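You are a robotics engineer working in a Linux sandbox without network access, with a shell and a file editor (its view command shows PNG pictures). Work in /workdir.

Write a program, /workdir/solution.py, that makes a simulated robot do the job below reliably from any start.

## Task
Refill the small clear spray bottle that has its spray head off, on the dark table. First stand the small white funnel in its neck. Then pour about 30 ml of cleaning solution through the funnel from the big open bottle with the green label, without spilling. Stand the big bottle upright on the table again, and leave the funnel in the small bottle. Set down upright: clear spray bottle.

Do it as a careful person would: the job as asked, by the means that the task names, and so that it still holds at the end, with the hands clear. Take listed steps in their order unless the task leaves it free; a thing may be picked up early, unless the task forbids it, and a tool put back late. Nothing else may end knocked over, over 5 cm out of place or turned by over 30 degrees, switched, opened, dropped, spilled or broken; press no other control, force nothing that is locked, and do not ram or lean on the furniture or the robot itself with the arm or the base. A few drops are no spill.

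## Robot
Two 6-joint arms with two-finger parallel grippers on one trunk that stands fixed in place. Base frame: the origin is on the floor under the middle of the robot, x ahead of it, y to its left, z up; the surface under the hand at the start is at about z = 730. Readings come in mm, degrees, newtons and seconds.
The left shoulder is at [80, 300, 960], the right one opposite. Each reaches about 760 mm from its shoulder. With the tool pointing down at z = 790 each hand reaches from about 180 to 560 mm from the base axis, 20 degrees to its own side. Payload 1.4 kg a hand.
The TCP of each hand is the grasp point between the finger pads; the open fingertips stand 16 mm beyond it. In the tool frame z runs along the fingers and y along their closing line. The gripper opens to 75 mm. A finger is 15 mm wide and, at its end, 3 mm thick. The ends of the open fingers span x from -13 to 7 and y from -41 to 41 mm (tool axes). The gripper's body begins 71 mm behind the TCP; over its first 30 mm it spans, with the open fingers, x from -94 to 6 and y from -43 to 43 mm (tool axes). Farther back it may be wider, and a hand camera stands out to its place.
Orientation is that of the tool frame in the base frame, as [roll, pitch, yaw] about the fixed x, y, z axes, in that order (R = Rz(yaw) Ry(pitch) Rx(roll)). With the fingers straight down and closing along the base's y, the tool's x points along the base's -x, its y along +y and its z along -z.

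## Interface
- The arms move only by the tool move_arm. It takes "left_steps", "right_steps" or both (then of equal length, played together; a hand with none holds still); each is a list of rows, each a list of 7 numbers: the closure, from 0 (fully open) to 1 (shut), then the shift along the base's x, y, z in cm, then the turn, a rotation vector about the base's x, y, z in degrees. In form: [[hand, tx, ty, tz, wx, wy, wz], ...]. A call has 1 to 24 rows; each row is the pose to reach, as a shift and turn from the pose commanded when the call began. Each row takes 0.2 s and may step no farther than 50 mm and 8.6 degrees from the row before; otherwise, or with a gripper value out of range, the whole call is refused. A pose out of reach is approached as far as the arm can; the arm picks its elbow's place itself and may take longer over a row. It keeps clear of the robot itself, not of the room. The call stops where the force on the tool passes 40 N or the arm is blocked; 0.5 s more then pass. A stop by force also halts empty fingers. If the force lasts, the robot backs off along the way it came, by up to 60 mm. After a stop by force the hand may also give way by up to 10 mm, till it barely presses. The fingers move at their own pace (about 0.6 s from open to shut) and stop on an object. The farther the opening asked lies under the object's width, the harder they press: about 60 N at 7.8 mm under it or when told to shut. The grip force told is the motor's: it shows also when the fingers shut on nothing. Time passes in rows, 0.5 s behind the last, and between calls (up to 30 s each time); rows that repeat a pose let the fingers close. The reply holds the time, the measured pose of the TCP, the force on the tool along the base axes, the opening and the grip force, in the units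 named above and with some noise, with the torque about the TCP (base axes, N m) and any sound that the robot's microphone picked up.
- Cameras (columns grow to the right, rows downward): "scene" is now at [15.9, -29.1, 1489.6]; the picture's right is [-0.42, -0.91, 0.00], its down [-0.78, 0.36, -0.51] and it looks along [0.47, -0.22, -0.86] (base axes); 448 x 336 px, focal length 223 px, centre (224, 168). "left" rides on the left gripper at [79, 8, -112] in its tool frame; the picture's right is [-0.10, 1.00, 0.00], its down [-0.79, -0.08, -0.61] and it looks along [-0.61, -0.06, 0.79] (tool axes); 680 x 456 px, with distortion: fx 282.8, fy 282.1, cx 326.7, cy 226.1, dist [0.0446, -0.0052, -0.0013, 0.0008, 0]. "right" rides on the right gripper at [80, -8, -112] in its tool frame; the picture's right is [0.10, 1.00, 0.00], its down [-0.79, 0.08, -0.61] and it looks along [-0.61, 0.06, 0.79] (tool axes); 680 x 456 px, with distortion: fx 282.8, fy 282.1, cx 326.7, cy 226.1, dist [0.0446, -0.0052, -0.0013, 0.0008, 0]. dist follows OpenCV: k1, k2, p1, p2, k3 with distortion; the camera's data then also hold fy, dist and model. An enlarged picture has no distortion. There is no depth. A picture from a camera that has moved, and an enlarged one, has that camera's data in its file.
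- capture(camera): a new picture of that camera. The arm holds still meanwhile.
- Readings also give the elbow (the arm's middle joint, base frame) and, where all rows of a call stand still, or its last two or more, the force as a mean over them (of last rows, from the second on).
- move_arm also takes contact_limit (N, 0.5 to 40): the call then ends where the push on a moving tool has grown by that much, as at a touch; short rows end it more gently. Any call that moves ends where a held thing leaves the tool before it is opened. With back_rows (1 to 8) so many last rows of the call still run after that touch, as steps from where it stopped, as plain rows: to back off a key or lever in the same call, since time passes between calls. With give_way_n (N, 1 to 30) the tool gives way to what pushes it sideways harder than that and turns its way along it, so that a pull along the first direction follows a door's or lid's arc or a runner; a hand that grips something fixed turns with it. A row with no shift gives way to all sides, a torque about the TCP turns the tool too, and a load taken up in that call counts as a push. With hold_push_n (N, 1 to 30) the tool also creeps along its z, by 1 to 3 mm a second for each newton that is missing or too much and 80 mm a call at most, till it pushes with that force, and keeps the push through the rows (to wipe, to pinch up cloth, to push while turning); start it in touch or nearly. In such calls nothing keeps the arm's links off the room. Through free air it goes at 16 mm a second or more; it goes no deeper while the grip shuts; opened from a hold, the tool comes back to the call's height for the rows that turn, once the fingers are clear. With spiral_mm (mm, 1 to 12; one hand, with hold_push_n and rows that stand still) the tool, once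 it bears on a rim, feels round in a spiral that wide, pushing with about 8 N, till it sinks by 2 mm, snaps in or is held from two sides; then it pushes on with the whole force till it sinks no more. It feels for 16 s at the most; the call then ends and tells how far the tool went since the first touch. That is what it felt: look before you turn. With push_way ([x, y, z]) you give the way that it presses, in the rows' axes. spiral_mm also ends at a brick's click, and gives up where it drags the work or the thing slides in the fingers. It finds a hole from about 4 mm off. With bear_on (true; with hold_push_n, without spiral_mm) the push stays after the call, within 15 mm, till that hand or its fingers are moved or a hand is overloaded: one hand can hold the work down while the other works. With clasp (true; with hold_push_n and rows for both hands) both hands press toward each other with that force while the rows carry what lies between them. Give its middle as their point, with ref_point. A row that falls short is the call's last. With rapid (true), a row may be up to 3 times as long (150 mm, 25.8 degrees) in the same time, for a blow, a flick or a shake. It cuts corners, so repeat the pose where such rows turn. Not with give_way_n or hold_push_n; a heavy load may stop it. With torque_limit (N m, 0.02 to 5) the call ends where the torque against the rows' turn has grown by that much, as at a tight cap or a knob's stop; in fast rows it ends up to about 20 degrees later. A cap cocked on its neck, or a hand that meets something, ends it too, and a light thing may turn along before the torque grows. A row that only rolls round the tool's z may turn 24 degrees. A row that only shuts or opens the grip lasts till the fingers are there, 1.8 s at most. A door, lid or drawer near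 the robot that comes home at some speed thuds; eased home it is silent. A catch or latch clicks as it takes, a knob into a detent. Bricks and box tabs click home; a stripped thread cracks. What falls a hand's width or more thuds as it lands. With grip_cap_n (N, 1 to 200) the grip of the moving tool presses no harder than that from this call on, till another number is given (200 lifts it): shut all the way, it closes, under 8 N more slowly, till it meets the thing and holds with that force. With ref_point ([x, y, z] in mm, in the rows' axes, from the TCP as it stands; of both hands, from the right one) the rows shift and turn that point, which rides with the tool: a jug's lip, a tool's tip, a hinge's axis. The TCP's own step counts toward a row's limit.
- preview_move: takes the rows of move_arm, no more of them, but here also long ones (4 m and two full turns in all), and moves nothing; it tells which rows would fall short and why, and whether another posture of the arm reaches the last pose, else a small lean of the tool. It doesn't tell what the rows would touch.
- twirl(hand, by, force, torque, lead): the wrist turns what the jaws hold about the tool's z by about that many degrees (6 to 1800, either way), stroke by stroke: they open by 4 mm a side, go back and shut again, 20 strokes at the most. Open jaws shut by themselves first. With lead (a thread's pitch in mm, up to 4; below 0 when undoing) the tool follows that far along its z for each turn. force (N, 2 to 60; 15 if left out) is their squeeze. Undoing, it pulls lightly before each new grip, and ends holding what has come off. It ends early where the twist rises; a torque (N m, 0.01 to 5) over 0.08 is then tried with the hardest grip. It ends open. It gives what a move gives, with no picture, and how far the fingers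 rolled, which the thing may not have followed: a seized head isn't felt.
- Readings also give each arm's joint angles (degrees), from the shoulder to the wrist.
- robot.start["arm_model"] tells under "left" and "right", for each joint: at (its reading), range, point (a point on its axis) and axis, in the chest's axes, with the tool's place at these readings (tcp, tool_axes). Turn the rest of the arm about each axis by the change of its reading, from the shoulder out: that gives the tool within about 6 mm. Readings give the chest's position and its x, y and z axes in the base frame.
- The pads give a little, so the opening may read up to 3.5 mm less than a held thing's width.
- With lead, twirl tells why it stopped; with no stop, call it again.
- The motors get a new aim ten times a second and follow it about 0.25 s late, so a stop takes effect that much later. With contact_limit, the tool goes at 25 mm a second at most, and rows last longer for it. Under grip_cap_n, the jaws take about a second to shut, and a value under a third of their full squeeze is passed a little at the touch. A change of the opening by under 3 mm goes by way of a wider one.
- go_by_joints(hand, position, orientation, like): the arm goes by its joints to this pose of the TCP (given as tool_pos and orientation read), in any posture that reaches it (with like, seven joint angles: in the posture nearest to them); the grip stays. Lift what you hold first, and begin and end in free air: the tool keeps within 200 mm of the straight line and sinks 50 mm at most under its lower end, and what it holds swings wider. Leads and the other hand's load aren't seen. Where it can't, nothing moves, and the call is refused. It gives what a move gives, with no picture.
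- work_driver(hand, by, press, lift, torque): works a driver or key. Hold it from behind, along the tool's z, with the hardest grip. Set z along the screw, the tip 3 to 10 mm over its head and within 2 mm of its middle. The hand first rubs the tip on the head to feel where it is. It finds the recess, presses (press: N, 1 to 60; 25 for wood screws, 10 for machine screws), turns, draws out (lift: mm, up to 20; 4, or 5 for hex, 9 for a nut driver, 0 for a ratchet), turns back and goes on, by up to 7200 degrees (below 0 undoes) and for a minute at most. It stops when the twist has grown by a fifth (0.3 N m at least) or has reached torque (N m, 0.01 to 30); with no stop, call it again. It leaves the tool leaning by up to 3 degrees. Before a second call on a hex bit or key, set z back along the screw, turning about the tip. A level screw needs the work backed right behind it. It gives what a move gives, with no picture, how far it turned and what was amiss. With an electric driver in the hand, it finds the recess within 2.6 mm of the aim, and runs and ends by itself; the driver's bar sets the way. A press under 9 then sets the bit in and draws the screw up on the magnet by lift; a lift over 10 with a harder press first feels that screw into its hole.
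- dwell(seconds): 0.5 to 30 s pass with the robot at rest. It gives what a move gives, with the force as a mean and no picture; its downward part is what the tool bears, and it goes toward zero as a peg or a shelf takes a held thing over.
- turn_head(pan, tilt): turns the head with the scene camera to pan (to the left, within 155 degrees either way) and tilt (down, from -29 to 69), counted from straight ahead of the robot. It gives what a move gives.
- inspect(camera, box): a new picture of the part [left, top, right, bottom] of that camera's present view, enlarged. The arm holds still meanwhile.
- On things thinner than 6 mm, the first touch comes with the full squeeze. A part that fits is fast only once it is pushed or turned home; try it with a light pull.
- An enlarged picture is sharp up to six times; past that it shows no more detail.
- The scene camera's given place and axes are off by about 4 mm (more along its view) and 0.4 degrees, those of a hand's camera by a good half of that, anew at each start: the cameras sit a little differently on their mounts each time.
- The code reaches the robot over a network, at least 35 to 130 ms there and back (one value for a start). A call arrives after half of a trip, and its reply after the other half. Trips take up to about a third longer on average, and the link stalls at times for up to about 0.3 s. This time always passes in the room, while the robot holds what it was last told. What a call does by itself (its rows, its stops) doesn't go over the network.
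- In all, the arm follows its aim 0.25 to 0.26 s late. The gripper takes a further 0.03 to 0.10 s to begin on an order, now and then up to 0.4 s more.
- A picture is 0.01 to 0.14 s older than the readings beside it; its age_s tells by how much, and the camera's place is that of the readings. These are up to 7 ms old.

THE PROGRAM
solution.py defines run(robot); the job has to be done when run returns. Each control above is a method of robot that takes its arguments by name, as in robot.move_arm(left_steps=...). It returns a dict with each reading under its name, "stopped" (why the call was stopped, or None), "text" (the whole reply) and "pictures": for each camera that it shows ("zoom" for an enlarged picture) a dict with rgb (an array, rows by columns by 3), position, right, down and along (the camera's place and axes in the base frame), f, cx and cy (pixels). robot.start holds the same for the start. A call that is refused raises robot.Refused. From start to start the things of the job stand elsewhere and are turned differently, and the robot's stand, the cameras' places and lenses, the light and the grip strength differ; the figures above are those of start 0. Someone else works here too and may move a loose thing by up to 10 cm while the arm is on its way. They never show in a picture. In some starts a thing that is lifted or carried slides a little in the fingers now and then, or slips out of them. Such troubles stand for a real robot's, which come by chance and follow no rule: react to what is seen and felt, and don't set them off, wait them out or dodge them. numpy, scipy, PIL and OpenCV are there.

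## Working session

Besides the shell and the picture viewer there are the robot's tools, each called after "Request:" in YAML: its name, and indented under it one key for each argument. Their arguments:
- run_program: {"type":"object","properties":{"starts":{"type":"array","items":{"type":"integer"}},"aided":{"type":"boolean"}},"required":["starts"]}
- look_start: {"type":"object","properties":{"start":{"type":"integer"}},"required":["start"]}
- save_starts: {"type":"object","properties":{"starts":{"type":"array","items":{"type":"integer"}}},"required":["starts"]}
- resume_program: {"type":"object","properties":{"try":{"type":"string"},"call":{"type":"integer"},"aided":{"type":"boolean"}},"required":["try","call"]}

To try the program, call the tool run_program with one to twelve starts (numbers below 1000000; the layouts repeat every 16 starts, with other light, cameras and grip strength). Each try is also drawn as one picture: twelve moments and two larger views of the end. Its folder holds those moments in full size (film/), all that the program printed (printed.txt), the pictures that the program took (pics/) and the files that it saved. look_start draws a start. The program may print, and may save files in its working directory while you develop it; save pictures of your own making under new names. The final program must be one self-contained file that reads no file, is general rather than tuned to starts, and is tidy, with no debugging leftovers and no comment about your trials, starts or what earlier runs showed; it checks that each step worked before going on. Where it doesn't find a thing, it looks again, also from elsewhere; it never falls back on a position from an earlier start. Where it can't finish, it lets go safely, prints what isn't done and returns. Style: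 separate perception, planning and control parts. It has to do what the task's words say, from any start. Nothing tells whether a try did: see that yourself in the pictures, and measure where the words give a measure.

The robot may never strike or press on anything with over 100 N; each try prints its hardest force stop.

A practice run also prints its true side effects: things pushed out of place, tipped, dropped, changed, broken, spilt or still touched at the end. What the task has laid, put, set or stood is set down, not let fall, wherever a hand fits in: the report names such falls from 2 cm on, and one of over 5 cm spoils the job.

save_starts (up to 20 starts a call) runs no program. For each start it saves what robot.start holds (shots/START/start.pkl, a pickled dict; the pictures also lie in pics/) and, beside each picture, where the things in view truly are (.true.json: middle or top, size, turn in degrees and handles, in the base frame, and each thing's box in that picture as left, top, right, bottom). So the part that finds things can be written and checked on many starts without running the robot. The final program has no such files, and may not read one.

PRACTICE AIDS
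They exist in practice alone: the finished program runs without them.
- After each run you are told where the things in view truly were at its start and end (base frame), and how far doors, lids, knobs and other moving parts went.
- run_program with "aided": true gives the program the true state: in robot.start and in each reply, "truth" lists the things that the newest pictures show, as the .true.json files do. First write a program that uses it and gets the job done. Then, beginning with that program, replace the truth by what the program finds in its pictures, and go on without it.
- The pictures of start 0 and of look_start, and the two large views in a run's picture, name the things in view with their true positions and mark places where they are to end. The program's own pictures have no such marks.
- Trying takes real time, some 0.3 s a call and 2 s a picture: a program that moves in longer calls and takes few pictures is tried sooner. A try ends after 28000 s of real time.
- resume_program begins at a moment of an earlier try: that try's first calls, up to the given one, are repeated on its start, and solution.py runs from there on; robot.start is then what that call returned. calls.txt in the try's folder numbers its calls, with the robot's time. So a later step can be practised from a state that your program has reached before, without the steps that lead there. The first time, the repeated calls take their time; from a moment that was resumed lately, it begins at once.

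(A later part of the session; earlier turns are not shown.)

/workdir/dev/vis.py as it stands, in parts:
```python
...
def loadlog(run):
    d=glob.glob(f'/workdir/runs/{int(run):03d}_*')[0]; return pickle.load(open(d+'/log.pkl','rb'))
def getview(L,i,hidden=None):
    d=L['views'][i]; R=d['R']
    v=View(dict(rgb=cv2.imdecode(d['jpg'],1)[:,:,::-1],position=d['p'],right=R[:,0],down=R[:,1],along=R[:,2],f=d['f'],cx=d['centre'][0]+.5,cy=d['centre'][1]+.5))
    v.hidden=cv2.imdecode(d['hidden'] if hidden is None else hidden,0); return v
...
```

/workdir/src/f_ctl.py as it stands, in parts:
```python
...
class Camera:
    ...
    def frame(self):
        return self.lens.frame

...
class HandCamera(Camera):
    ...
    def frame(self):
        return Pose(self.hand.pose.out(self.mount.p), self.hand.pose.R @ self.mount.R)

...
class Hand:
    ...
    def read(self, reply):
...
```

```bash
cd /workdir; for f in tail x0 e4 e6 e8 vis sf t5 t8 rows summ; do echo "=== $f"; cat dev/$f.py; done
```

```text
=== tail


# ---- dev instrumentation ----
import pickle as _pk, time as _time, traceback as _tb, json as _json
np.set_printoptions(suppress=True,precision=1,linewidth=200)
_FITS=[]; _CALLS=[]; _TRUTH={}; _NOW=[0.0]; _VIEWS=[]
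def _pack(view):
    if not hasattr(view,'_id'):
        view._id=len(_VIEWS)
        _VIEWS.append(dict(jpg=cv2.imencode('.jpg',view.rgb[:,:,::-1].astype('u1'),[cv2.IMWRITE_JPEG_QUALITY,96,cv2.IMWRITE_JPEG_SAMPLING_FACTOR,cv2.IMWRITE_JPEG_SAMPLING_FACTOR_444])[1],p=view.frame.p,R=view.frame.R,f=view.f,centre=view.centre,call=len(_CALLS),t=_NOW[0],cam=_CALLS[-1][1].get('camera') if _CALLS else None))
    _VIEWS[view._id]['hidden']=cv2.imencode('.png',view.hidden)[1]
    return view._id
_fit=fit
def fit(view,shape,start,prior,*a,**k):
    r=_fit(view,shape,start,prior,*a,**k)
    _FITS.append(dict(view=_pack(view),hidden=cv2.imencode('.png',view.hidden)[1],shape=shape.name,tips=getattr(shape,'points',None),start=(start.foot,start.axis),prior=(prior.foot,prior.axis),a=a,k=k,foot=r.place.foot,axis=r.place.axis,seen=r.seen,match=r.match,truth=dict(_TRUTH)))
    return r
_zoom=Camera.zoom
def _z(self,*a,**k):
    v=_zoom(self,*a,**k); _pack(v); return v
Camera.zoom=_z
class _Proxy:
    def __init__(s,r): s._r=r; s.start=r.start; s.Refused=r.Refused; s._see(r.start)
    def _see(s,r):
        _NOW[0]=r.get('t',_NOW[0])
        for t in r.get('truth',[]): _TRUTH[t['name']]=t
    def __getattr__(s,n):
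        def call(**k):
            r=getattr(s._r,n)(**k); s._see(r)
            _CALLS.append((n,k,{a:b for a,b in r.items() if a!='pictures'}))
            extra=[l for l in r['text'].split('\n') if not l.startswith(('left_','right_','chest','head','t:','taken')) and 'joints allow' not in l and 'times; it has' not in l]
            if extra or r['stopped']: print('   [%d %s]'%(len(_CALLS),n),r['stopped'],extra)
            return r
        return call
def dbg(*a): print('  %5.1f #%d f%d'%(_NOW[0],len(_CALLS),len(_FITS)),*[round(float(x),2) if isinstance(x,(float,np.floating)) else x for x in a])
def truth(n):
    t=_TRUTH.get({'F':'small white funnel','S':'white-topped spray bottle','B':'solution bottle'}[n]); return t and {k:v for k,v in t.items() if k not in('name','size')}
_run=run
def run(robot):
    t0=_time.time()
    try: _run(_Proxy(robot))
    except Exception: print(_tb.format_exc())
    _pk.dump(dict(fits=_FITS,views=_VIEWS,calls=_CALLS,start={a:b for a,b in robot.start.items() if a!='pictures'}),open('log.pkl','wb'))
    print('real %.0f cpu %.0f'%(_time.time()-t0,_time.process_time()))
=== x0

def look(camera,shape,guess,reach,tilt_sd=4,view=None):
    view=view or camera.zoom(shape.surface(guess,count=12),reach*0.8+3)
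    d=np.linalg.norm(guess.at(shape.height/2)-view.frame.p)
    n=int(reach/d/0.04)
    start=search(view,shape,guess,reach,1+0.03*np.arange(-n,n+1))
    return fit(view,shape,start,guess,max(reach/2,5),tilt_sd)
def grasp_pose(place,height,R,pad):
    R=turn(turn_between(UP,place.axis))@R
    return Pose(place.at(height)-R@pad,R)
def travel(hand,pose,speed=150):
    q,ok=hand.arm.solve([pose]); assert ok[0]; hand.follow(joint_line(hand.joints,q[0])[1:],speed)
def pour_pose(F,grip,yaw,psi,tilt,height=30,before=5):
    way=heading(yaw); ax=np.cross(UP,way)
    Rb=turn(tilt*ax)@turn([0,0,yaw-psi])
    lip_local=turn([0,0,psi])@np.array([10.5,0,155.5])
    lip=F+UP*height-way*before
    fr=Pose(lip-Rb@lip_local,Rb)
    return Pose(fr.out(grip.p),Rb@grip.R)
def resumed(robot,n,*parts):
    import pickle,glob
    robot.start=pickle.load(open(f'/workdir/shots/{n}/start.pkl','rb'))
    calls=[]
    for run,call in parts:
        L=pickle.load(open(glob.glob(f'/workdir/runs/{run:03d}_*')[0]+'/log.pkl','rb'))
        if not calls: robot.start.update(L['start'])
        calls+=L['calls'][:call]
    rig=Rig(robot)
    for name,k,r in calls:
        if name=='move_arm':
            for s,h in rig.hands.items():
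                if s+'_steps' in k:
                    row=k[s+'_steps'][-1]; h.aim=Pose(h.aim.p+10*np.array(row[1:4]),turn(row[4:])@h.aim.R); h.closure=row[0]
            rig.take(r)
    for h in rig.hands.values():
        h.aim_joints=h.arm.solve([h.aim],h.joints)[0][0]; h.sag=h.joints-h.aim_joints
    return rig
=== e4

def look(camera,shape,guess,reach,tilt_sd=4,view=None):
    view=view or camera.zoom(shape.surface(guess,count=12),reach*0.8+3)
    d=np.linalg.norm(guess.at(shape.height/2)-view.frame.p)
    n=int(reach/d/0.04)
    start=search(view,shape,guess,reach,1+0.03*np.arange(-n,n+1))
    return fit(view,shape,start,guess,max(reach/2,5),tilt_sd)
def grasp_pose(place,height,R,pad):
    R=turn(turn_between(UP,place.axis))@R
    return Pose(place.at(height)-R@pad,R)
def travel(hand,pose,speed=150):
    q,ok=hand.arm.solve([pose]); assert ok[0]; hand.follow(joint_line(hand.joints,q[0])[1:],speed)
def run(robot):
    rig=Rig(robot); h=rig.hands['right']
    F=standing(truth('F')['centre']); S=standing(truth('S')['centre'])
    travel(h,Pose(np.array([300,-250,1080.]),tool_axes(20,35)))
    m=h.camera.mount.p; print(h.camera.calibrate(),h.camera.mount.p-m)
    R=tool_axes(25,70); pad=np.array([-4,0,0.])
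    travel(h,grasp_pose(F,57,R,pad).shifted([0,0,110]))
    reach=30
    for up in (60,25,0,0):
        s=look(h.camera,FUNNEL,F,reach); reach=8
        dbg('funnel',s.place.foot,np.degrees(s.place.axis[:2]),s.seen,s.match,'in tool',h.pose.into(s.place.at(57))); F=s.place
        want=grasp_pose(F,57,R,pad).shifted([0,0,up]); h.go(want,within=1.5); dbg('  err',h.pose.p-want.p,h.sag)
    s=look(h.camera,FUNNEL,F,reach); dbg('final in tool',h.pose.into(s.place.at(57)),s.seen,s.match)
    h.set_opening(58,2,force=12); h.set_opening(40,6); dbg(h.opening,h.grip_force)
    s=look(h.camera,FUNNEL,F,reach); dbg('closed in tool',h.pose.into(s.place.at(57)),s.place.into(h.pose).axis*57,s.seen,s.match,truth('F'))
    held=s.place.into(h.pose)
    h.go(h.pose.shifted([0,0,40]),40)
    h.go(h.pose.shifted([0,0,90]),80)
    s=look(h.camera,FUNNEL,held.out_of(h.pose),6); held=s.place.into(h.pose); dbg('lifted in tool',held.at(57),held.axis*57,s.seen,s.match,truth('F'),h.opening,h.grip_force)
    S=Place(S.foot+F.foot-standing(truth('F')['centre']).foot*0-standing([412,-72]).foot,F.axis)
    reach=20
    for up in (35,15,6,6,2,-3,-8,-15,-21):
        now=held.out_of(h.pose)
        want=h.pose.turned(turn_between(now.axis,S.axis)*(1 if up>10 else 0),now.foot).shifted(S.at(94+up)-now.foot)
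        h.go(want,within=1.0)
        now=held.out_of(h.pose)
        view=h.camera.zoom(np.vstack([FUNNEL.surface(now,count=12),SMALL.surface(S,count=12)]),reach*0.8)
        if up>0:
            f=fit(view,FUNNEL,now,now,3,3); now=f.place; held=now.into(h.pose)
        for part in FUNNEL.parts: view.hide(FUNNEL.surface(now,part,24),1)
        s=look(None,SMALL,S,reach,view=view); S=s.place; reach=6
        dbg(up,'tip-mouth',now.foot-S.at(94),'err',h.pose.p-want.p,'S',S.foot,np.degrees(S.axis[:2]),s.seen,s.match,f.match,truth('F'),truth('S')['centre'])
    h.set_opening(66,5); h.go(h.pose.shifted([0,0,60]),40)
    rig.head.zoom(SMALL.surface(standing([318,-72])),50); dbg(truth('F'),truth('S'))
=== e6

def look(camera,shape,guess,reach,tilt_sd=4,view=None):
    view=view or camera.zoom(shape.surface(guess,count=12),reach*0.8+3)
    d=np.linalg.norm(guess.at(shape.height/2)-view.frame.p)
    n=int(reach/d/0.04)
    start=search(view,shape,guess,reach,1+0.03*np.arange(-n,n+1))
    return fit(view,shape,start,guess,max(reach/2,5),tilt_sd)
def grasp_pose(place,height,R,pad):
    R=turn(turn_between(UP,place.axis))@R
    return Pose(place.at(height)-R@pad,R)
def travel(hand,pose,speed=150):
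    q,ok=hand.arm.solve([pose]); assert ok[0]; hand.follow(joint_line(hand.joints,q[0])[1:],speed)
def pour_pose(F,grip,yaw,psi,tilt,height=30,before=5):
    way=heading(yaw); ax=np.cross(UP,way)
    Rb=turn(tilt*ax)@turn([0,0,yaw-psi])
    lip_local=turn([0,0,psi])@np.array([10.5,0,155.5])
    lip=F+UP*height-way*before
    fr=Pose(lip-Rb@lip_local,Rb)
    return Pose(fr.out(grip.p),Rb@grip.R)
def resumed(robot,run,n,call):
    import pickle,glob
    now=robot.start; print('resume keys',list(now))
    robot.start=pickle.load(open(f'/workdir/shots/{n}/start.pkl','rb'))
    L=pickle.load(open(glob.glob(f'/workdir/runs/{run:03d}_*')[0]+'/log.pkl','rb'))
    robot.start.update(L['start'])
    rig=Rig(robot)
    for name,k,r in L['calls'][:call]:
        if name=='move_arm':
            for s,h in rig.hands.items():
                if s+'_steps' in k:
                    row=k[s+'_steps'][-1]; h.aim=Pose(h.aim.p+10*np.array(row[1:4]),turn(row[4:])@h.aim.R); h.closure=row[0]
            rig.take(r)
    for h in rig.hands.values(): h.aim_joints=h.arm.solve([h.aim],h.joints)[0][0]
    return rig
def run(robot):
    DEAD_BAND[:]=[.17,.45,.3,.25,.22,.2]
    rig=resumed(robot,6,0,67); h=rig.hands['right']; o=rig.hands['left']
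    h.go(h.pose.shifted([0,0,70]),80)
    h.set_opening(75)
    travel(h,Pose(np.array([300,-250,1080.]),tool_axes(20,35)))
    m=h.camera.mount.p; print(h.camera.calibrate(),h.camera.mount.p-m)
    B=standing([583,-88]); S=standing([317,-73])
    R=tool_axes(-8,25); pad=np.array([-3,0,2.]); H=80
    g=grasp_pose(B,H,R,pad)
    travel(h,g.shifted(-55*R[:,2]+[0,0,130]))
    reach=25
    for back in (55,55,35,0,0):
        s=look(h.camera,BIG,B,reach); reach=8
        dbg('big',s.place.foot,np.degrees(s.place.axis[:2]),s.seen,s.match,'in tool',h.pose.into(s.place.at(H))); B=s.place
        want=grasp_pose(B,H,R,pad); want=want.shifted(-back*want.R[:,2]); h.go(want,learn=back>40); dbg('  err',h.pose.p-want.p,h.sag)
    h.set_opening(68,2,force=30); h.set_opening(50,6); dbg(h.opening,h.grip_force,h.force,truth('B'))
    s=look(h.camera,BIG,B,reach); held=s.place.into(h.pose); dbg('closed',held.at(H),held.axis*57,s.seen,s.match)
    p0=h.pose
    h.go(p0.shifted([0,0,30]),30); dbg(h.pose.p-p0.p,h.force,h.sag)
    h.go(p0.shifted([0,0,150]),80); dbg(h.pose.p-p0.p,h.force,h.sag)
    s=look(h.camera,BIG,held.out_of(h.pose),reach); held=s.place.into(h.pose); dbg('lifted',held.at(H),held.axis*57,s.seen,s.match,truth('B'),h.opening,h.grip_force)
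    # observer
    target=S.at(95); best=None
    for az in range(20,150,10):
        Rl=tool_axes(az+180,42); cam=target+300*(heading(az)*np.cos(np.radians(30))+UP*0.5)
        pose=Pose(cam-Rl@o.camera.mount.p,Rl); q,ok=o.arm.solve([pose]); print(az,ok,o.arm.leeway(q))
        if ok[0] and o.arm.leeway(q)[0]>8 and (best is None or abs(az-90)>best[0]): best=(abs(az-90),pose)
    travel(o,best[1])
    F=S.at(128); grip=Pose(np.array([0,0,H])-tool_axes(0,25)@pad,tool_axes(0,25))
    yaw,psi=90,30
    travel(h,pour_pose(F,grip,yaw,psi,0,185,75),100)
    def shots(tag):
        pts=np.vstack([SMALL.surface(S,count=8),S.at(200)[None]])
        o.camera.zoom(pts,15); rig.head.zoom(pts,15)
        dbg(tag,'v',len(_VIEWS)-2,truth('B'),truth('S'),truth('F'),h.force)
    path=[pour_pose(F,grip,yaw,psi,t,hh,b) for t,hh,b in [(20,165,55),(40,120,30),(55,75,15),(65,45,8)]]
    h.follow(straight(h.arm,[h.pose]+path,h.joints)[1:],80)
    shots(65)
    for t in (68,70,72,73,74,75,76,77,78,79,80):
        want=pour_pose(F,grip,yaw,psi,t,36,6); h.go(want,20,learn=False)
        rig.take(robot.dwell(seconds=1.0))
        dbg('tilt read',angle_between(h.pose.R@grip.R[2],UP),h.pose.p-want.p)
        shots(t)
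    for k in range(3):
        rig.take(robot.dwell(seconds=2.0)); shots('wait')
    h.go(pour_pose(F,grip,yaw,psi,65,45,8),40); shots('back')
    rig.take(robot.dwell(seconds=3.0)); shots('end')
=== e8

def run(robot):
    DEAD_BAND[:]=[.17,.45,.3,.25,.22,.2]
    rig=resumed(robot,0,(6,67),(8,85),(9,40),(10,11)); h=rig.hands['right']; o=rig.hands['left']
    h.sag=np.array([0,1.0,.3,0.3,0,0])
    h.camera.mount=h.camera.mount.shifted([-.2,1.8,-.8])
    S=standing([318,-72]); pad=np.array([-3,0,2.]); H=80
    target=S.at(100)
    pts=np.vstack([SMALL.surface(S,count=8),S.at(200)[None]])
    az,el,D=68,16,345
    Rl=tool_axes(az+180,42); cam=target+D*(heading(az)*np.cos(np.radians(el))+UP*np.sin(np.radians(el)))
    travel(o,Pose(cam-Rl@o.camera.mount.p,Rl))
    grip=Pose(np.array([0,0,H])-tool_axes(0,25)@pad,tool_axes(0,25))
    held=Place(np.zeros(3),UP).into(grip)
    def inhand():
        now=held.out_of(h.pose); v=h.camera.zoom(BIG.surface(now,count=8),8)
        s=fit(v,BIG,now,now,4,6,loose=8); r=s.place.into(h.pose); dbg('inhand',r.at(H),np.degrees(r.axis),s.seen,s.match); return r
    held=Place(np.array([2.5,.4,.5])-80*unit([-48.7,1.1,-30.2]),unit([-48.7,1.1,-30.2]))
    def shots(tag):
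        o.camera.zoom(pts,15)
        dbg(tag,'v',len(_VIEWS)-1,truth('B'),h.force)
    shots('start')
    way=heading(90); t=62; shift=np.zeros(3)
    def step(t,height,learn):
        now=held.out_of(h.pose); axis=turn(t*np.cross(UP,way))@UP
        lip=lambda b: b.at(155.5)+10.5*unit(b.axis*b.axis[2]-UP)
        err=np.array(truth('B')['centre'])-now.at(77.75)
        want=h.pose.turned(turn_between(now.axis,axis),lip(now)).shifted(S.at(128+height)-6*way-lip(now)-err)
        h.go(want,25,learn=learn); now=held.out_of(h.pose)
        dbg('tilt',angle_between(now.axis,UP),h.pose.p-want.p,'lip',lip(now)+err-S.at(128))
    step(76,33,True)
    for t in (78,79,80,81,82,83):
        step(t,32,False); shots(t); rig.take(robot.dwell(seconds=1.5)); shots(t)
    for k in range(3): rig.take(robot.dwell(seconds=3)); shots('wait')
    step(70,40,False); shots('back')
    rig.take(robot.dwell(seconds=3.0)); shots('end')
=== vis
import json,pickle,glob,os,sys,time
exec(''.join(open(f).read() for f in sorted(glob.glob('/workdir/src/[a-y]_*.py'))))
np.set_printoptions(suppress=True,precision=2,linewidth=200)
def loadpic(f):
    p=json.load(open(f[:-4]+'.json')); p['rgb']=cv2.imread(f)[:,:,::-1]; return p
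def draw(view,items,gain=1.6,label=''):
    im=np.clip(view.rgb[:,:,::-1]*gain,0,255).astype('u1').copy()
    im[view.hidden>0]=im[view.hidden>0]//2+np.uint8([40,0,0])
    for shape,place,col in items:
        P,N=shape.outline(view,place)
        for u in view.project(P):
            if np.abs(u).max()<3000: cv2.circle(im,(int(u[0]*16),int(u[1]*16)),14,col,-1,cv2.LINE_AA,4)
    cv2.putText(im,label,(3,14),0,0.5,(0,255,255),1)
    return im
def mont(ims,cols,w=600,out='/workdir/dev/m.png'):
    h=int(max(i.shape[0]*w/i.shape[1] for i in ims)); r=[]
    for i in ims:
        i=cv2.resize(i,(w,int(i.shape[0]*w/i.shape[1])),interpolation=cv2.INTER_AREA if i.shape[1]>w else cv2.INTER_CUBIC); r.append(np.pad(i,((0,h-i.shape[0]),(0,0),(0,0))))
    while len(r)%cols: r.append(np.zeros_like(r[0]))
    cv2.imwrite(out,np.vstack([np.hstack(r[i:i+cols]) for i in range(0,len(r),cols)]))
SH={s.name:s for s in list(globals().values()) if isinstance(s,Shape)}
def loadlog(run):
    d=glob.glob(f'/workdir/runs/{int(run):03d}_*')[0]; return pickle.load(open(d+'/log.pkl','rb'))
def getview(L,i,hidden=None):
    d=L['views'][i]; R=d['R']
    v=View(dict(rgb=cv2.imdecode(d['jpg'],1)[:,:,::-1],position=d['p'],right=R[:,0],down=R[:,1],along=R[:,2],f=d['f'],cx=d['centre'][0]+.5,cy=d['centre'][1]+.5))
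    v.hidden=cv2.imdecode(d['hidden'] if hidden is None else hidden,0); return v
def fitshape(F):
    if F['shape']=='fingertips':
        s=Fingertips.__new__(Fingertips); s.points=F['tips']; s.place=Place(s.points.mean(0),UP); return s
    return SH[F['shape']]
def showfits(L,idx,gain=1.5):
    ims=[]
    for i in idx:
        F=L['fits'][i]; v=getview(L,F['view'],F['hidden'])
        ims.append(draw(v,[(fitshape(F),Place(F['foot'],F['axis']),(0,0,255))],gain,'f%d v%d t%.0f seen %.2f match %.2f'%(i,F['view'],L['views'][F['view']]['t'],F['seen'],F['match'])))
    return ims
=== sf
# sf.py run cols width idx...  : show fits (idx) or views (vN)
exec(open('/workdir/dev/vis.py').read())
L=loadlog(sys.argv[1]); ims=[]
for a in sys.argv[4:]:
    if a[0]=='v':
        v=getview(L,int(a[1:])); v.hidden[:]=0; ims.append(draw(v,[],1.3,a+' t%.0f'%L['views'][int(a[1:])]['t']))
    else: ims+=showfits(L,[int(a)])
mont(ims,int(sys.argv[2]),int(sys.argv[3]))
=== t5
exec(open('/workdir/dev/vis.py').read())
def layout(n):
    st=pickle.load(open(f'/workdir/shots/{n}/start.pkl','rb')); T={}
    for f in glob.glob(f'/workdir/shots/{n}/pics/*.true.json'):
        for t in json.load(open(f))['things']: T[t['name']]=t
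    return st,T
def pour_pose(F,grip,yaw,psi,tilt,height=30,before=5):
    # bottle place
    way=heading(yaw); ax=np.cross(UP,way)
    Rb=turn(tilt*ax)@turn([0,0,yaw-psi])
    lip_local=turn([0,0,psi])@np.array([10.5,0,155.5])
    lip=F+UP*height-way*before
    fr=Pose(lip-Rb@lip_local,Rb)
    return Pose(fr.out(grip.p),Rb@grip.R)
for n in range(16):
    st,T=layout(n)
    S=np.array(T['white-topped spray bottle']['centre']); F=np.array([S[0],S[1],858.])
    side='left' if n in(3,12) else 'right'
    arm=Arm(st,side)
    grip=Pose(np.array([0,0,78.]),tool_axes(0,22))
    print(n,S[:2],side, 'radial yaw %.0f'%yaw_of(F-arm.base))
    for psi in (-60,-30,0,30,60):
        yaws=np.arange(-120,181,15); ok=np.ones(len(yaws),bool); lw=np.full(len(yaws),99.)
        for tilt in (50,75,90):
            q,r=arm.solve([pour_pose(F,grip,y,psi,tilt,30+max(0,75-tilt)*2) for y in yaws]); ok&=r; lw=np.minimum(lw,arm.leeway(q))
        print('   psi %3d'%psi,' '.join('%3d'%l if o else '  .' for l,o in zip(lw,ok)))
    if n==0: print('          ',' '.join('%3d'%y for y in yaws))
=== t8
exec(open('/workdir/dev/vis.py').read())
ims=[]
def level(v,pl,r,lo,hi,up):
    hs=np.arange(lo,hi,.1); out=[]
    for h in hs:
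        P=circle(pl.at(h),up,r,120); d=(P-pl.at(h))@unit((v.frame.p-pl.at(h))*[1,1,0])/r
        u=v.project(P); t=sample(v.rgb,u); ok=v.sees(u); y=np.log(t[:,1]+5)-np.log(t[:,2]+5)+0.5*np.log(t[:,1]+5)
        out.append([y[(d>.8)&ok].mean(),y[(d<-.8)&ok].mean()])
    g=ndimage.gaussian_filter1d(np.array(out),3,axis=0,order=1)
    return [(round(hs[np.argmax(np.abs(g[:,k]))],1),round(float(g[np.argmax(np.abs(g[:,k])),k]*100),2)) for k in (0,1)]
L8=loadlog(8); L=loadlog(13)
for i in (2,3,4,5,6,7):
    F=L8['fits'][i]; v=getview(L8,F['view'],F['hidden']); pl=Place(F['foot'],F['axis']); print('init',i,level(v,pl,31.3,70,105,pl.axis))
for i,c in ((1,[441,-35,843]),(2,[441,-35,843]),(4,[442,-36,842]),(5,[442,-36,842])):
    v=getview(L,i); g=Place(np.array(c,float)-78*UP,UP)
    if i in(2,5): v.hidden[:]=0
    s=fit(v,BIG,search(v,BIG,g,30,[.94,.97,1,1.03,1.06]),g,15,5,loose=5); s=fit(v,BIG,s.place,g,15,5)
    print(i,s.place.foot,s.place.axis,s.match,level(v,s.place,31.3,60,100,UP),level(v,s.place,31.3,60,100,s.place.axis)); ims.append(draw(v,[(BIG,s.place,(0,0,255))],1.3))
S=standing([318,-72]); v=getview(L,0)
s=fit(v,SMALL,search(v,SMALL,S,25,[.97,1,1.03]),S,15,4); print(s.match,level(v,s.place,18.3,10,40,s.place.axis)); ims.append(draw(v,[(SMALL,s.place,(0,0,255))],1.3))
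ims.append(draw(getview(L,3),[],1.3))
mont(ims,3,620)
=== rows
exec(open('/workdir/dev/vis.py').read())
L=loadlog(sys.argv[1]); side=sys.argv[2]; a,b=int(sys.argv[3]),int(sys.argv[4])
A=Arm(L['start'],side); st=L['start']
def P(r): return Pose(np.array(r[side+'_tool_pos']),Rotation.from_euler('xyz',r[side+'_orientation'],degrees=True).as_matrix())
aim=P(st); q=np.array(st[side+'_joint angles'])[JOINTS]; qc=q
for i,(n,k,r) in enumerate(L['calls'],1):
    if n=='move_arm' and side+'_steps' in k:
        row=k[side+'_steps'][-1]; aim=Pose(aim.p+10*np.array(row[1:4]),turn(row[4:])@aim.R)
        q1=A.solve([P(r)],np.array(r[side+'_joint angles'])[JOINTS])[0][0]; qc1=A.solve([aim],q1)[0][0]
        if a<=i<=b:
            np.set_printoptions(formatter={'float':lambda x:'%5.2f'%x})
            print(i,len(k[side+'_steps']),'dcmd',qc1-qc,'dq',q1-q,'e',q1-qc1,'p',P(r).p,r[side+'_wrist_force'])
        q,qc=q1,qc1
=== summ
import json,pickle,numpy as np
for s in range(16):
    T={}
    for c in ['scene','left','right']:
        for t in json.load(open(f'shots/{s}/pics/000_{c}.true.json'))['things']: T[t['name']]=t
    st=pickle.load(open(f'shots/{s}/start.pkl','rb'))
    print('== ',s,st['left_tool_pos'],st['right_tool_pos'],st['head pan, tilt'],st['chest position'], st['pictures']['scene']['f'],st['pictures']['right']['f'])
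    for n,t in T.items():
        if 'size' in t and ('head' not in n or 'white' in n): print('   ',n,t.get('centre',t.get('top')),t['size'],t['yaw'],t.get('tilt'),t.get('foot_top_z'))
```

```bash
cd /workdir; python3 dev/summ.py; ls runs; ls shots/0 shots/0/pics; cat shots/0/pics/000_scene.true.json | head -80
```

```text
==  0 [304.1, 300.0, 1033.3] [261.2, -207.1, 1034.2] [-25.1, 59.0] [-0.1, -0.1, 960.0] 223.0 282.8
    small white funnel [412.0, -72.0, 760.0] [52.0, 52.0, 60.0] 173.0 0 [730.0, 790.0]
    white-topped spray bottle [318.0, -72.0, 777.0] [38.0, 38.0, 94.0] -176.0 0 [730.0, 824.0]
    solution bottle [583.0, -88.0, 808.0] [64.0, 64.0, 156.0] 130.0 0 [730.0, 885.0]
    dark table [600.0, 292.0, 730.0] [860.0, 1200.0] 180.0 None None
    white spray head [309.0, -184.0, 740.0] [21.0, 21.0, 51.0] 115.0 90 [727.0, 753.0]
    pink-topped spray bottle [419.0, -181.0, 776.0] [32.0, 32.0, 92.0] -140.0 0 [730.0, 822.0]
    purple-topped spray bottle [476.0, -173.0, 776.0] [32.0, 32.0, 92.0] -30.0 0 [730.0, 822.0]
==  1 [399.0, 300.0, 884.5] [397.6, -299.9, 884.5] [-42.1, 60.7] [0.0, 0.1, 959.9] 209.8 282.8
    small white funnel [311.0, -199.0, 760.0] [52.0, 52.0, 60.0] 94.0 0 [730.0, 790.0]
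    white-topped spray bottle [403.0, -244.0, 777.0] [38.0, 38.0, 94.0] -152.0 0 [730.0, 824.0]
    solution bottle [678.0, -285.0, 808.0] [64.0, 64.0, 156.0] -49.0 0 [730.0, 885.0]
    dark table [600.0, 192.0, 730.0] [860.0, 1200.0] -180.0 None None
    white spray head [415.0, -320.0, 740.0] [21.0, 21.0, 51.0] -71.0 88 [724.0, 755.0]
    pink-topped spray bottle [497.0, -281.0, 776.0] [32.0, 32.0, 92.0] -140.0 0 [730.0, 822.0]
    purple-topped spray bottle [554.0, -273.0, 776.0] [32.0, 32.0, 92.0] -30.0 0 [730.0, 822.0]
    blue-topped spray bottle [470.0, 550.0, 776.0] [32.0, 32.0, 92.0] 0.0 0 [730.0, 822.0]
==  2 [306.2, 301.9, 1032.0] [228.2, -147.0, 1033.8] [-22.7, 59.8] [0.0, 0.1, 960.1] 167.7 282.8
    small white funnel [274.0, 26.0, 760.0] [52.0, 52.0, 60.0] -159.0 0 [730.0, 790.0]
    white-topped spray bottle [422.0, -76.0, 777.0] [38.0, 38.0, 94.0] -60.0 0 [730.0, 824.0]
    solution bottle [780.0, -278.0, 808.0] [64.0, 64.0, 156.0] -113.0 0 [730.0, 885.0]
    dark table [600.0, 242.0, 730.0] [860.0, 1200.0] 180.0 None None
    white spray head [457.0, -208.0, 740.0] [21.0, 21.0, 51.0] 111.0 90 [725.0, 755.0]
    pink-topped spray bottle [533.0, -151.0, 776.0] [32.0, 32.0, 92.0] -140.0 0 [730.0, 822.0]
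    blue-topped spray bottle [470.0, 600.0, 776.0] [32.0, 32.0, 92.0] 0.0 0 [730.0, 822.0]
==  3 [211.2, 500.5, 1032.8] [297.0, -246.9, 884.2] [27.8, 61.7] [-0.2, 0.0, 960.0] 195.3 282.8
    small white funnel [362.0, 208.0, 760.0] [52.0, 52.0, 60.0] 26.0 0 [730.0, 790.0]
    white-topped spray bottle [451.0, 3.0, 777.0] [38.0, 38.0, 94.0] 51.0 0 [730.0, 824.0]
    solution bottle [476.0, 317.0, 808.0] [64.0, 64.0, 156.0] 151.0 0 [730.0, 885.0]
    dark table [253.0, 595.0, 730.0] [860.0, 1200.0] -135.0 None None
    white spray head [378.0, 70.0, 740.0] [21.0, 21.0, 51.0] -22.0 90 [727.0, 753.0]
    pink-topped spray bottle [450.0, 124.0, 776.0] [32.0, 32.0, 92.0] -95.0 0 [730.0, 822.0]
==  4 [306.1, 299.7, 1033.4] [298.7, -294.3, 1034.1] [-14.2, 50.3] [0.0, 0.1, 960.2] 230.9 282.8
    small white funnel [348.0, -4.0, 760.0] [52.0, 52.0, 60.0] 159.0 0 [730.0, 790.0]
    white-topped spray bottle [494.0, -319.0, 777.0] [38.0, 38.0, 94.0] -149.0 0 [730.0, 824.0]
    solution bottle [787.0, -275.0, 808.0] [64.0, 64.0, 156.0] -52.0 0 [730.0, 885.0]
    dark table [600.0, 192.0, 730.0] [860.0, 1200.0] 180.0 None None
    white spray head [449.0, -268.0, 740.0] [21.0, 21.0, 51.0] -70.0 90 [725.0, 755.0]
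    pink-topped spray bottle [533.0, -227.0, 776.0] [32.0, 32.0, 92.0] -140.0 0 [730.0, 822.0]
    blue-topped spray bottle [470.0, 550.0, 776.0] [32.0, 32.0, 92.0] 0.0 0 [730.0, 822.0]
==  5 [305.5, 298.3, 1033.3] [273.7, -363.1, 1034.3] [-42.7, 62.3] [-0.2, 0.1, 960.0] 216.1 282.8
    small white funnel [404.0, -175.0, 760.0] [52.0, 52.0, 60.0] 34.0 0 [730.0, 790.0]
    white-topped spray bottle [468.0, -337.0, 777.0] [38.0, 38.0, 94.0] -92.0 0 [730.0, 824.0]
    solution bottle [686.0, -351.0, 808.0] [64.0, 64.0, 156.0] 37.0 0 [730.0, 885.0]
    dark table [600.0, 192.0, 730.0] [860.0, 1200.0] -180.0 None None
    white spray head [347.0, -272.0, 740.0] [21.0, 21.0, 51.0] 116.0 90 [727.0, 753.0]
    pink-topped spray bottle [452.0, -281.0, 776.0] [32.0, 32.0, 92.0] -140.0 0 [730.0, 822.0]
    purple-topped spray bottle [509.0, -273.0, 776.0] [32.0, 32.0, 92.0] -30.0 0 [730.0, 822.0]
==  6 [304.8, 301.1, 1032.4] [269.6, -289.1, 1033.8] [-38.4, 66.0] [-0.0, 0.0, 960.0] 228.7 282.8
    small white funnel [288.0, -67.0, 760.0] [52.0, 52.0, 60.0] -94.0 0 [730.0, 790.0]
    white-topped spray bottle [242.0, -213.0, 777.0] [38.0, 38.0, 94.0] -39.0 0 [730.0, 824.0]
    solution bottle [680.0, -210.0, 808.0] [64.0, 64.0, 156.0] -148.0 0 [730.0, 885.0]
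    dark table [600.0, 292.0, 730.0] [860.0, 1200.0] 180.0 None None
    pink-topped spray bottle [423.0, -181.0, 776.0] [32.0, 32.0, 92.0] -140.0 0 [730.0, 822.0]
    purple-topped spray bottle [480.0, -173.0, 776.0] [32.0, 32.0, 92.0] -30.0 0 [730.0, 822.0]
==  7 [302.5, 300.4, 1033.5] [233.8, -142.2, 1034.3] [-2.0, 61.8] [-0.2, -0.3, 960.1] 220.7 282.8
    small white funnel [263.0, 68.0, 760.0] [52.0, 52.0, 60.0] 57.0 0 [730.0, 790.0]
    white-topped spray bottle [399.0, -62.0, 777.0] [38.0, 38.0, 94.0] 127.0 0 [730.0, 824.0]
    solution bottle [675.0, -236.0, 808.0] [64.0, 64.0, 156.0] -28.0 0 [730.0, 885.0]
    dark table [650.0, 242.0, 730.0] [860.0, 1200.0] 180.0 None None
    pink-topped spray bottle [464.0, -231.0, 776.0] [32.0, 32.0, 92.0] -140.0 0 [730.0, 822.0]
    white spray head [396.0, -312.0, 740.0] [21.0, 21.0, 51.0] -77.0 90 [727.0, 753.0]
    purple-topped spray bottle [521.0, -223.0, 776.0] [32.0, 32.0, 92.0] -30.0 0 [730.0, 822.0]
==  8 [306.2, 300.2, 1033.2] [263.9, -203.7, 1034.2] [-39.9, 62.2] [0.1, 0.1, 959.9] 225.2 282.8
    small white funnel [262.0, 12.0, 760.0] [52.0, 52.0, 60.0] 65.0 0 [730.0, 790.0]
    white-topped spray bottle [416.0, -78.0, 777.0] [38.0, 38.0, 94.0] 13.0 0 [730.0, 824.0]
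    solution bottle [683.0, -223.0, 808.0] [64.0, 64.0, 156.0] 38.0 0 [730.0, 885.0]
    dark table [600.0, 292.0, 730.0] [860.0, 1200.0] 180.0 None None
    white spray head [458.0, -214.0, 740.0] [21.0, 21.0, 51.0] 102.0 88 [728.0, 751.0]
    pink-topped spray bottle [533.0, -146.0, 776.0] [32.0, 32.0, 92.0] -140.0 0 [730.0, 822.0]
    purple-topped spray bottle [589.0, -137.0, 776.0] [32.0, 32.0, 92.0] -30.0 0 [730.0, 822.0]
==  9 [305.9, 297.8, 1033.3] [294.5, -267.7, 1034.1] [-38.9, 65.6] [0.0, 0.1, 959.9] 216.5 282.8
    small white funnel [203.0, -4.0, 760.0] [52.0, 52.0, 60.0] 0.0 0 [730.0, 790.0]
    white-topped spray bottle [481.0, -194.0, 777.0] [38.0, 38.0, 94.0] 99.0 0 [730.0, 824.0]
    solution bottle [693.0, -333.0, 808.0] [64.0, 64.0, 156.0] 118.0 0 [730.0, 885.0]
    dark table [600.0, 192.0, 730.0] [860.0, 1200.0] 180.0 None None
    white spray head [344.0, -273.0, 740.0] [21.0, 21.0, 51.0] 116.0 90 [727.0, 753.0]
    pink-topped spray bottle [449.0, -281.0, 776.0] [32.0, 32.0, 92.0] -140.0 0 [730.0, 822.0]
    purple-topped spray bottle [506.0, -273.0, 776.0] [32.0, 32.0, 92.0] -30.0 0 [730.0, 822.0]
==  10 [306.4, 297.8, 1033.4] [262.4, -205.7, 1034.1] [-33.2, 61.4] [0.0, 0.1, 960.0] 189.0 282.8
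    small white funnel [529.0, -3.0, 760.0] [52.0, 52.0, 60.0] -111.0 0 [730.0, 790.0]
    white-topped spray bottle [537.0, -253.0, 777.0] [38.0, 38.0, 94.0] -132.0 0 [730.0, 824.0]
    solution bottle [701.0, -279.0, 808.0] [64.0, 64.0, 156.0] -96.0 0 [730.0, 885.0]
    dark table [600.0, 292.0, 730.0] [860.0, 1200.0] 180.0 None None
    white spray head [533.0, -222.0, 740.0] [21.0, 21.0, 51.0] -68.0 90 [727.0, 753.0]
    pink-topped spray bottle [617.0, -181.0, 776.0] [32.0, 32.0, 92.0] -140.0 0 [730.0, 822.0]
==  11 [303.5, 300.0, 1032.3] [267.7, -197.8, 1034.4] [-12.5, 49.9] [0.1, 0.0, 960.0] 192.1 282.8
    small white funnel [588.0, 36.0, 760.0] [52.0, 52.0, 60.0] -113.0 0 [730.0, 790.0]
    white-topped spray bottle [564.0, -82.0, 777.0] [38.0, 38.0, 94.0] -1.0 0 [730.0, 824.0]
    solution bottle [753.0, -231.0, 808.0] [64.0, 64.0, 156.0] 94.0 0 [730.0, 885.0]
    dark table [600.0, 242.0, 730.0] [860.0, 1200.0] 180.0 None None
    white spray head [552.0, -302.0, 740.0] [21.0, 21.0, 51.0] 104.0 90 [725.0, 755.0]
    blue-topped spray bottle [470.0, 600.0, 776.0] [32.0, 32.0, 92.0] 0.0 0 [730.0, 822.0]
    pink-topped spray bottle [625.0, -231.0, 776.0] [32.0, 32.0, 92.0] -140.0 0 [730.0, 822.0]
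==  12 [250.6, 218.5, 1033.8] [301.5, -245.6, 884.6] [9.4, 52.5] [0.2, -0.1, 960.0] 185.9 282.8
    small white funnel [358.0, 188.0, 760.0] [52.0, 52.0, 60.0] 158.0 0 [730.0, 790.0]
    white-topped spray bottle [483.0, 66.0, 777.0] [38.0, 38.0, 94.0] -79.0 0 [730.0, 824.0]
    solution bottle [528.0, 299.0, 808.0] [64.0, 64.0, 156.0] -23.0 0 [730.0, 885.0]
    dark table [253.0, 595.0, 730.0] [860.0, 1200.0] -135.0 None None
    pink-topped spray bottle [473.0, 146.0, 776.0] [32.0, 32.0, 92.0] -95.0 0 [730.0, 822.0]
    white spray head [393.0, 78.0, 740.0] [21.0, 21.0, 51.0] 161.0 90 [727.0, 753.0]
    purple-topped spray bottle [508.0, 192.0, 776.0] [32.0, 32.0, 92.0] 15.0 0 [730.0, 822.0]
==  13 [305.5, 299.7, 1033.0] [263.3, -205.1, 1034.5] [-33.6, 49.6] [-0.2, -0.0, 960.0] 175.4 282.8
    small white funnel [364.0, -25.0, 760.0] [52.0, 52.0, 60.0] 17.0 0 [730.0, 790.0]
    white-topped spray bottle [496.0, -96.0, 777.0] [38.0, 38.0, 94.0] -83.0 0 [730.0, 824.0]
    solution bottle [704.0, -269.0, 808.0] [64.0, 64.0, 156.0] 170.0 0 [730.0, 885.0]
    dark table [650.0, 292.0, 730.0] [860.0, 1200.0] 180.0 None None
    white spray head [391.0, -250.0, 740.0] [21.0, 21.0, 51.0] 104.0 90 [725.0, 755.0]
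    pink-topped spray bottle [462.0, -181.0, 776.0] [32.0, 32.0, 92.0] -140.0 0 [730.0, 822.0]
    purple-topped spray bottle [519.0, -173.0, 776.0] [32.0, 32.0, 92.0] -30.0 0 [730.0, 822.0]
==  14 [304.1, 300.3, 1033.0] [280.6, -276.9, 1034.3] [-19.7, 59.7] [-0.2, 0.0, 960.0] 194.6 282.8
    small white funnel [480.0, -115.0, 760.0] [52.0, 52.0, 60.0] 177.0 0 [730.0, 790.0]
    white-topped spray bottle [515.0, -209.0, 777.0] [38.0, 38.0, 94.0] -49.0 0 [730.0, 824.0]
    solution bottle [737.0, -209.0, 808.0] [64.0, 64.0, 156.0] -90.0 0 [730.0, 885.0]
    dark table [600.0, 242.0, 730.0] [860.0, 1200.0] 180.0 None None
    white spray head [453.0, -327.0, 740.0] [21.0, 21.0, 51.0] 99.0 88 [724.0, 755.0]
    pink-topped spray bottle [534.0, -318.0, 776.0] [32.0, 32.0, 92.0] -140.0 0 [730.0, 822.0]
    purple-topped spray bottle [589.0, -309.0, 776.0] [32.0, 32.0, 92.0] -30.0 0 [730.0, 822.0]
==  15 [321.2, 297.9, 1029.6] [297.6, -342.6, 1034.3] [-21.3, 60.6] [0.0, 0.1, 959.9] 171.1 282.8
    small white funnel [373.0, -209.0, 760.0] [52.0, 52.0, 60.0] 146.0 0 [730.0, 790.0]
    white-topped spray bottle [409.0, -364.0, 777.0] [38.0, 38.0, 94.0] 30.0 0 [730.0, 824.0]
    solution bottle [740.0, -258.0, 808.0] [64.0, 64.0, 156.0] 37.0 0 [730.0, 885.0]
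    dark table [650.0, 192.0, 730.0] [860.0, 1200.0] 180.0 None None
    white spray head [351.0, -362.0, 740.0] [21.0, 21.0, 51.0] 132.0 90 [730.0, 751.0]
    pink-topped spray bottle [583.0, -333.0, 776.0] [32.0, 32.0, 92.0] -140.0 0 [730.0, 822.0]
    blue-topped spray bottle [520.0, 550.0, 776.0] [32.0, 32.0, 92.0] 0.0 0 [730.0, 822.0]
002_start0
003_start0
004_start0
005_start0
006_start0
007_start1
008_start0
009_start0
010_start0
011_start0
012_start0
013_start0
shots/0:
pics
start.pkl

shots/0/pics:
000_left.json
000_left.png
000_left.true.json
000_right.json
000_right.png
000_right.true.json
000_scene.json
000_scene.png
000_scene.true.json
{"time_s": 0.0, "things": [{"name": "small white funnel", "centre": [412.0, -72.0, 760.0], "size": [52.0, 52.0, 60.0], "yaw": 173.0, "tilt": 0, "foot_top_z": [730.0, 790.0], "box": [180, 172, 194, 187]}, {"name": "white-topped spray bottle", "centre": [318.0, -72.0, 777.0], "size": [38.0, 38.0, 94.0], "yaw": -176.0, "tilt": 0, "foot_top_z": [730.0, 824.0], "box": [191, 194, 204, 211]}, {"name": "solution bottle", "centre": [583.0, -88.0, 808.0], "size": [64.0, 64.0, 156.0], "yaw": 130.0, "tilt": 0, "foot_top_z": [730.0, 885.0], "box": [164, 123, 186, 157]}, {"name": "dark table", "top": [600.0, 292.0, 730.0], "size": [860.0, 1200.0], "yaw": 180.0}, {"name": "pink spray button", "centre": [419.0, -181.0, 837.0], "handles": [[419.0, -181.0, 843.0]], "moves": "slides", "axis": [0.0, 0.0, -1.0], "now": -0.0, "shut_open": [0.0, 5.0]}, {"name": "pink spray head", "centre": [419.0, -181.0, 805.0], "size": [21.0, 21.0, 51.0], "yaw": -140.0, "tilt": 0, "foot_top_z": [780.0, 831.0]}, {"name": "purple spray button", "centre": [476.0, -173.0, 837.0], "handles": [[476.0, -173.0, 843.0]], "moves": "slides", "axis": [0.0, 0.0, -1.0], "now":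 -0.0, "shut_open": [0.0, 5.0]}, {"name": "white spray button", "centre": [280.0, -197.0, 740.0], "handles": [[275.0, -199.0, 740.0]], "moves": "slides", "axis": [0.91, 0.41, 0.0], "now": -0.0, "shut_open": [0.0, 5.0]}, {"name": "white spray head", "centre": [309.0, -184.0, 740.0], "size": [21.0, 21.0, 51.0], "yaw": 115.0, "tilt": 90, "foot_top_z": [727.0, 753.0], "box": [222, 192, 234, 202]}, {"name": "purple spray head", "centre": [476.0, -173.0, 805.0], "size": [21.0, 21.0, 51.0], "yaw": -30.0, "tilt": 0, "foot_top_z": [780.0, 831.0], "box": [203, 148, 209, 157]}, {"name": "pink-topped spray bottle", "centre": [419.0, -181.0, 776.0], "size": [32.0, 32.0, 92.0], "yaw": -140.0, "tilt": 0, "foot_top_z": [730.0, 822.0], "box": [210, 163, 219, 177]}, {"name": "dip tube of the white head", "centre": [356.0, -164.0, 736.0], "moves": "turns", "axis": [-0.4, 0.88, -0.26], "pivot": [332.0, -173.0, 740.0], "now": 0.1, "shut_open": [-32.0, 32.0]}, {"name": "dip tube of the pink head", "centre": [422.0, -179.0, 756.0], "moves": "turns", "axis": [0.5, -0.87, 0.0], "pivot": [419.0, -181.0, 780.0], "now": -0.1, "shut_open": [-32.0, 32.0]}, {"name": "purple-topped spray bottle", "centre": [476.0, -173.0, 776.0], "size": [32.0, 32.0, 92.0], "yaw": -30.0, "tilt": 0, "foot_top_z": [730.0, 822.0], "box": [202, 152, 211, 167]}, {"name": "dip tube of the purple head", "centre": [472.0, -175.0, 756.0], "moves": "turns", "axis": [-0.34, 0.94, 0.0], "pivot": [476.0, -173.0, 780.0], "now": -0.1, "shut_open": [-32.0, 32.0]}, {"name": "blue spray button", "centre": [470.0, 650.0, 837.0], "handles": [[470.0, 650.0, 843.0]], "moves": "slides", "axis": [0.0, 0.0, -1.0], "now": -0.0, "shut_open": [0.0, 5.0]}]}
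```

View /workdir/start0/pics/000_scene.png

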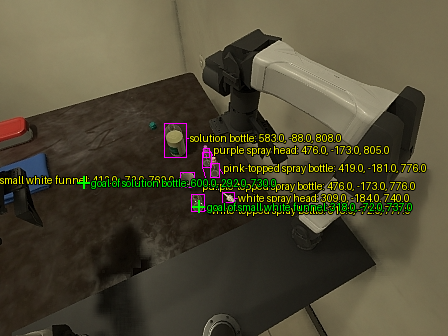

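```bash
cd /workdir; cat > /tmp/a.py <<'E'
exec(open('/workdir/dev/vis.py').read())
L=loadlog(8)
for i,d in enumerate(L['views'][:16]):
    v=getview(L,i); c=L['calls'][d['call']-1]
    print(i,c[1],v.size,v.f,v.centre,v.frame.R[:,2])
print(L['start'].keys())
print(L['start']['text'])
print(L['start']['arm_model']['right'])
E
python3 /tmp/a.py; ls runs/008_start0 runs/008_start0/pics | head -40
```

```text
0 {'camera': 'right', 'box': [201, 122, 449, 289]} (680, 455) 773.3 [344.3 282.7] [0.92 0.4  0.05]
1 {'camera': 'right', 'box': [240, 0, 492, 169]} (680, 455) 773.5 [235.2 605.1] [ 0.98 -0.07  0.21]
2 {'camera': 'right', 'box': [101, 0, 560, 308]} (680, 455) 426.0 [334.7 331.5] [ 0.96 -0.08  0.26]
3 {'camera': 'right', 'box': [103, 0, 560, 306]} (680, 455) 428.8 [333.2 333.7] [ 0.97 -0.08  0.22]
4 {'camera': 'right', 'box': [81, 0, 579, 334]} (680, 455) 392.5 [335.8 305.4] [ 0.97 -0.08  0.23]
5 {'camera': 'right', 'box': [38, 0, 623, 392]} (680, 455) 334.7 [336.  260.3] [ 0.98 -0.08  0.19]
6 {'camera': 'right', 'box': [38, 0, 630, 397]} (680, 455) 330.7 [332.4 257.1] [ 0.97 -0.08  0.22]
7 {'camera': 'right', 'box': [36, 0, 631, 399]} (680, 455) 329.0 [333.  255.9] [ 0.98 -0.06  0.17]
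8 {'camera': 'left', 'box': [157, 0, 499, 229]} (680, 455) 570.9 [337.4 446.6] [ 0.72 -0.68 -0.08]
9 {'camera': 'scene', 'box': [160, 168, 235, 224]} (448, 336) 1332.2 [381.8   0.2] [ 0.47 -0.22 -0.86]
10 {'camera': 'left', 'box': [157, 0, 499, 229]} (680, 455) 570.9 [337.4 446.6] [ 0.72 -0.68 -0.08]
11 {'camera': 'scene', 'box': [160, 168, 235, 224]} (448, 336) 1332.2 [381.8   0.2] [ 0.47 -0.22 -0.86]
12 {'camera': 'left', 'box': [157, 0, 499, 229]} (680, 455) 570.9 [337.4 446.6] [ 0.72 -0.68 -0.08]
13 {'camera': 'scene', 'box': [160, 168, 235, 224]} (448, 336) 1332.2 [381.8   0.2] [ 0.47 -0.22 -0.86]
14 {'camera': 'left', 'box': [157, 0, 499, 229]} (680, 455) 570.9 [337.4 446.6] [ 0.72 -0.68 -0.08]
15 {'camera': 'scene', 'box': [160, 168, 235, 224]} (448, 336) 1332.2 [381.8   0.2] [ 0.47 -0.22 -0.86]
dict_keys(['stopped', 'text', 't', 'left_tool_pos', 'left_orientation', 'left_wrist_force', 'left_ft_torque', 'left_opening', 'left_grip_force', 'left_joint angles', 'left_elbow', 'right_tool_pos', 'right_orientation', 'right_wrist_force', 'right_ft_torque', 'right_opening', 'right_grip_force', 'right_joint angles', 'right_elbow', "right joints allow a turn about the tool's z of", 'chest position', 'chest axes', 'head pan, tilt', 'truth', 'arm_model'])
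t: 77.8
left_tool_pos: [304.1, 300.1, 1033.3]
left_orientation: [-179.6, -0.4, 179.9]
left_wrist_force: [-0.8, -1.0, -0.2]
left_ft_torque: [-0.02, -0.02, 0.01]
left_opening: 75.1
left_grip_force: 0.1
left_joint angles: [-0.2, 4.8, 0.0, 87.4, 88.1, 89.6, -0.3]
left_elbow: [103.0, 301.0, 1223.3]
right_tool_pos: [310.7, -72.0, 924.8]
right_orientation: [179.6, 25.7, -154.9]
right_wrist_force: [0.6, 1.8, -2.8]
right_ft_torque: [0.0, -0.03, 0.04]
right_opening: 66.4
right_grip_force: 0.0
right_joint angles: [43.8, 2.7, 0.0, 115.5, 37.1, 97.6, 17.0]
right_elbow: [83.8, -278.9, 1220.9]
right joints allow a turn about the tool's z of: [100.0, -140.0]
chest position: [-0.1, -0.1, 960.0]
chest axes: [[1.0, 0.0, 0.0], [0.0, 1.0, 0.0], [0.0, 0.0, 1.0]]
head pan, tilt: [-25.1, 59.0]
{'at': [20.46, -1.32, 0.0, 93.42, 87.6, 89.57, 20.56], 'range': [[-148.0, 173.0], [-88.0, 118.0], [0.0, 0.0], [2.0, 175.0], [-88.0, 88.0], [2.0, 178.0], [-118.0, 118.0]], 'point': [[60.0, -300.0, -40.9], [78.7, -293.0, 0.0], [78.7, -293.0, 0.0], [73.0, -295.1, 263.9], [304.5, -208.8, 314.9], [341.9, -194.8, 241.1], [304.9, -208.3, 205.6]], 'axis': [[0.0, 0.0, 1.0], [-0.3495, 0.9369, 0.0], [0.0, 0.0, 0.0], [-0.3495, 0.9369, 0.0], [-0.3495, 0.9369, 0.0], [-0.9369, -0.3495, -0.0054], [0.0024, 0.0089, -1.0]], 'slides': [False, False, False, False, False, False, False], 'tcp': [261.2, -207.1, 74.5], 'tool_axes': [[-1.0, 0.0017, -0.0024], [0.0017, 1.0, 0.0089], [0.0024, 0.0089, -1.0]]}
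runs/008_start0:
calls.txt
film
film.png
log.pkl
pics
printed.txt
solution.py

runs/008_start0/pics:
086_zoom.json
086_zoom.png
089_zoom.json
089_zoom.png
091_zoom.json
091_zoom.png
094_zoom.json
094_zoom.png
096_zoom.json
096_zoom.png
098_zoom.json
098_zoom.png
103_zoom.json
103_zoom.png
107_zoom.json
107_zoom.png
116_zoom.json
116_zoom.png
117_zoom.json
117_zoom.png
120_zoom.json
120_zoom.png
121_zoom.json
121_zoom.png
125_zoom.json
125_zoom.png
126_zoom.json
126_zoom.png
129_zoom.json
129_zoom.png
```

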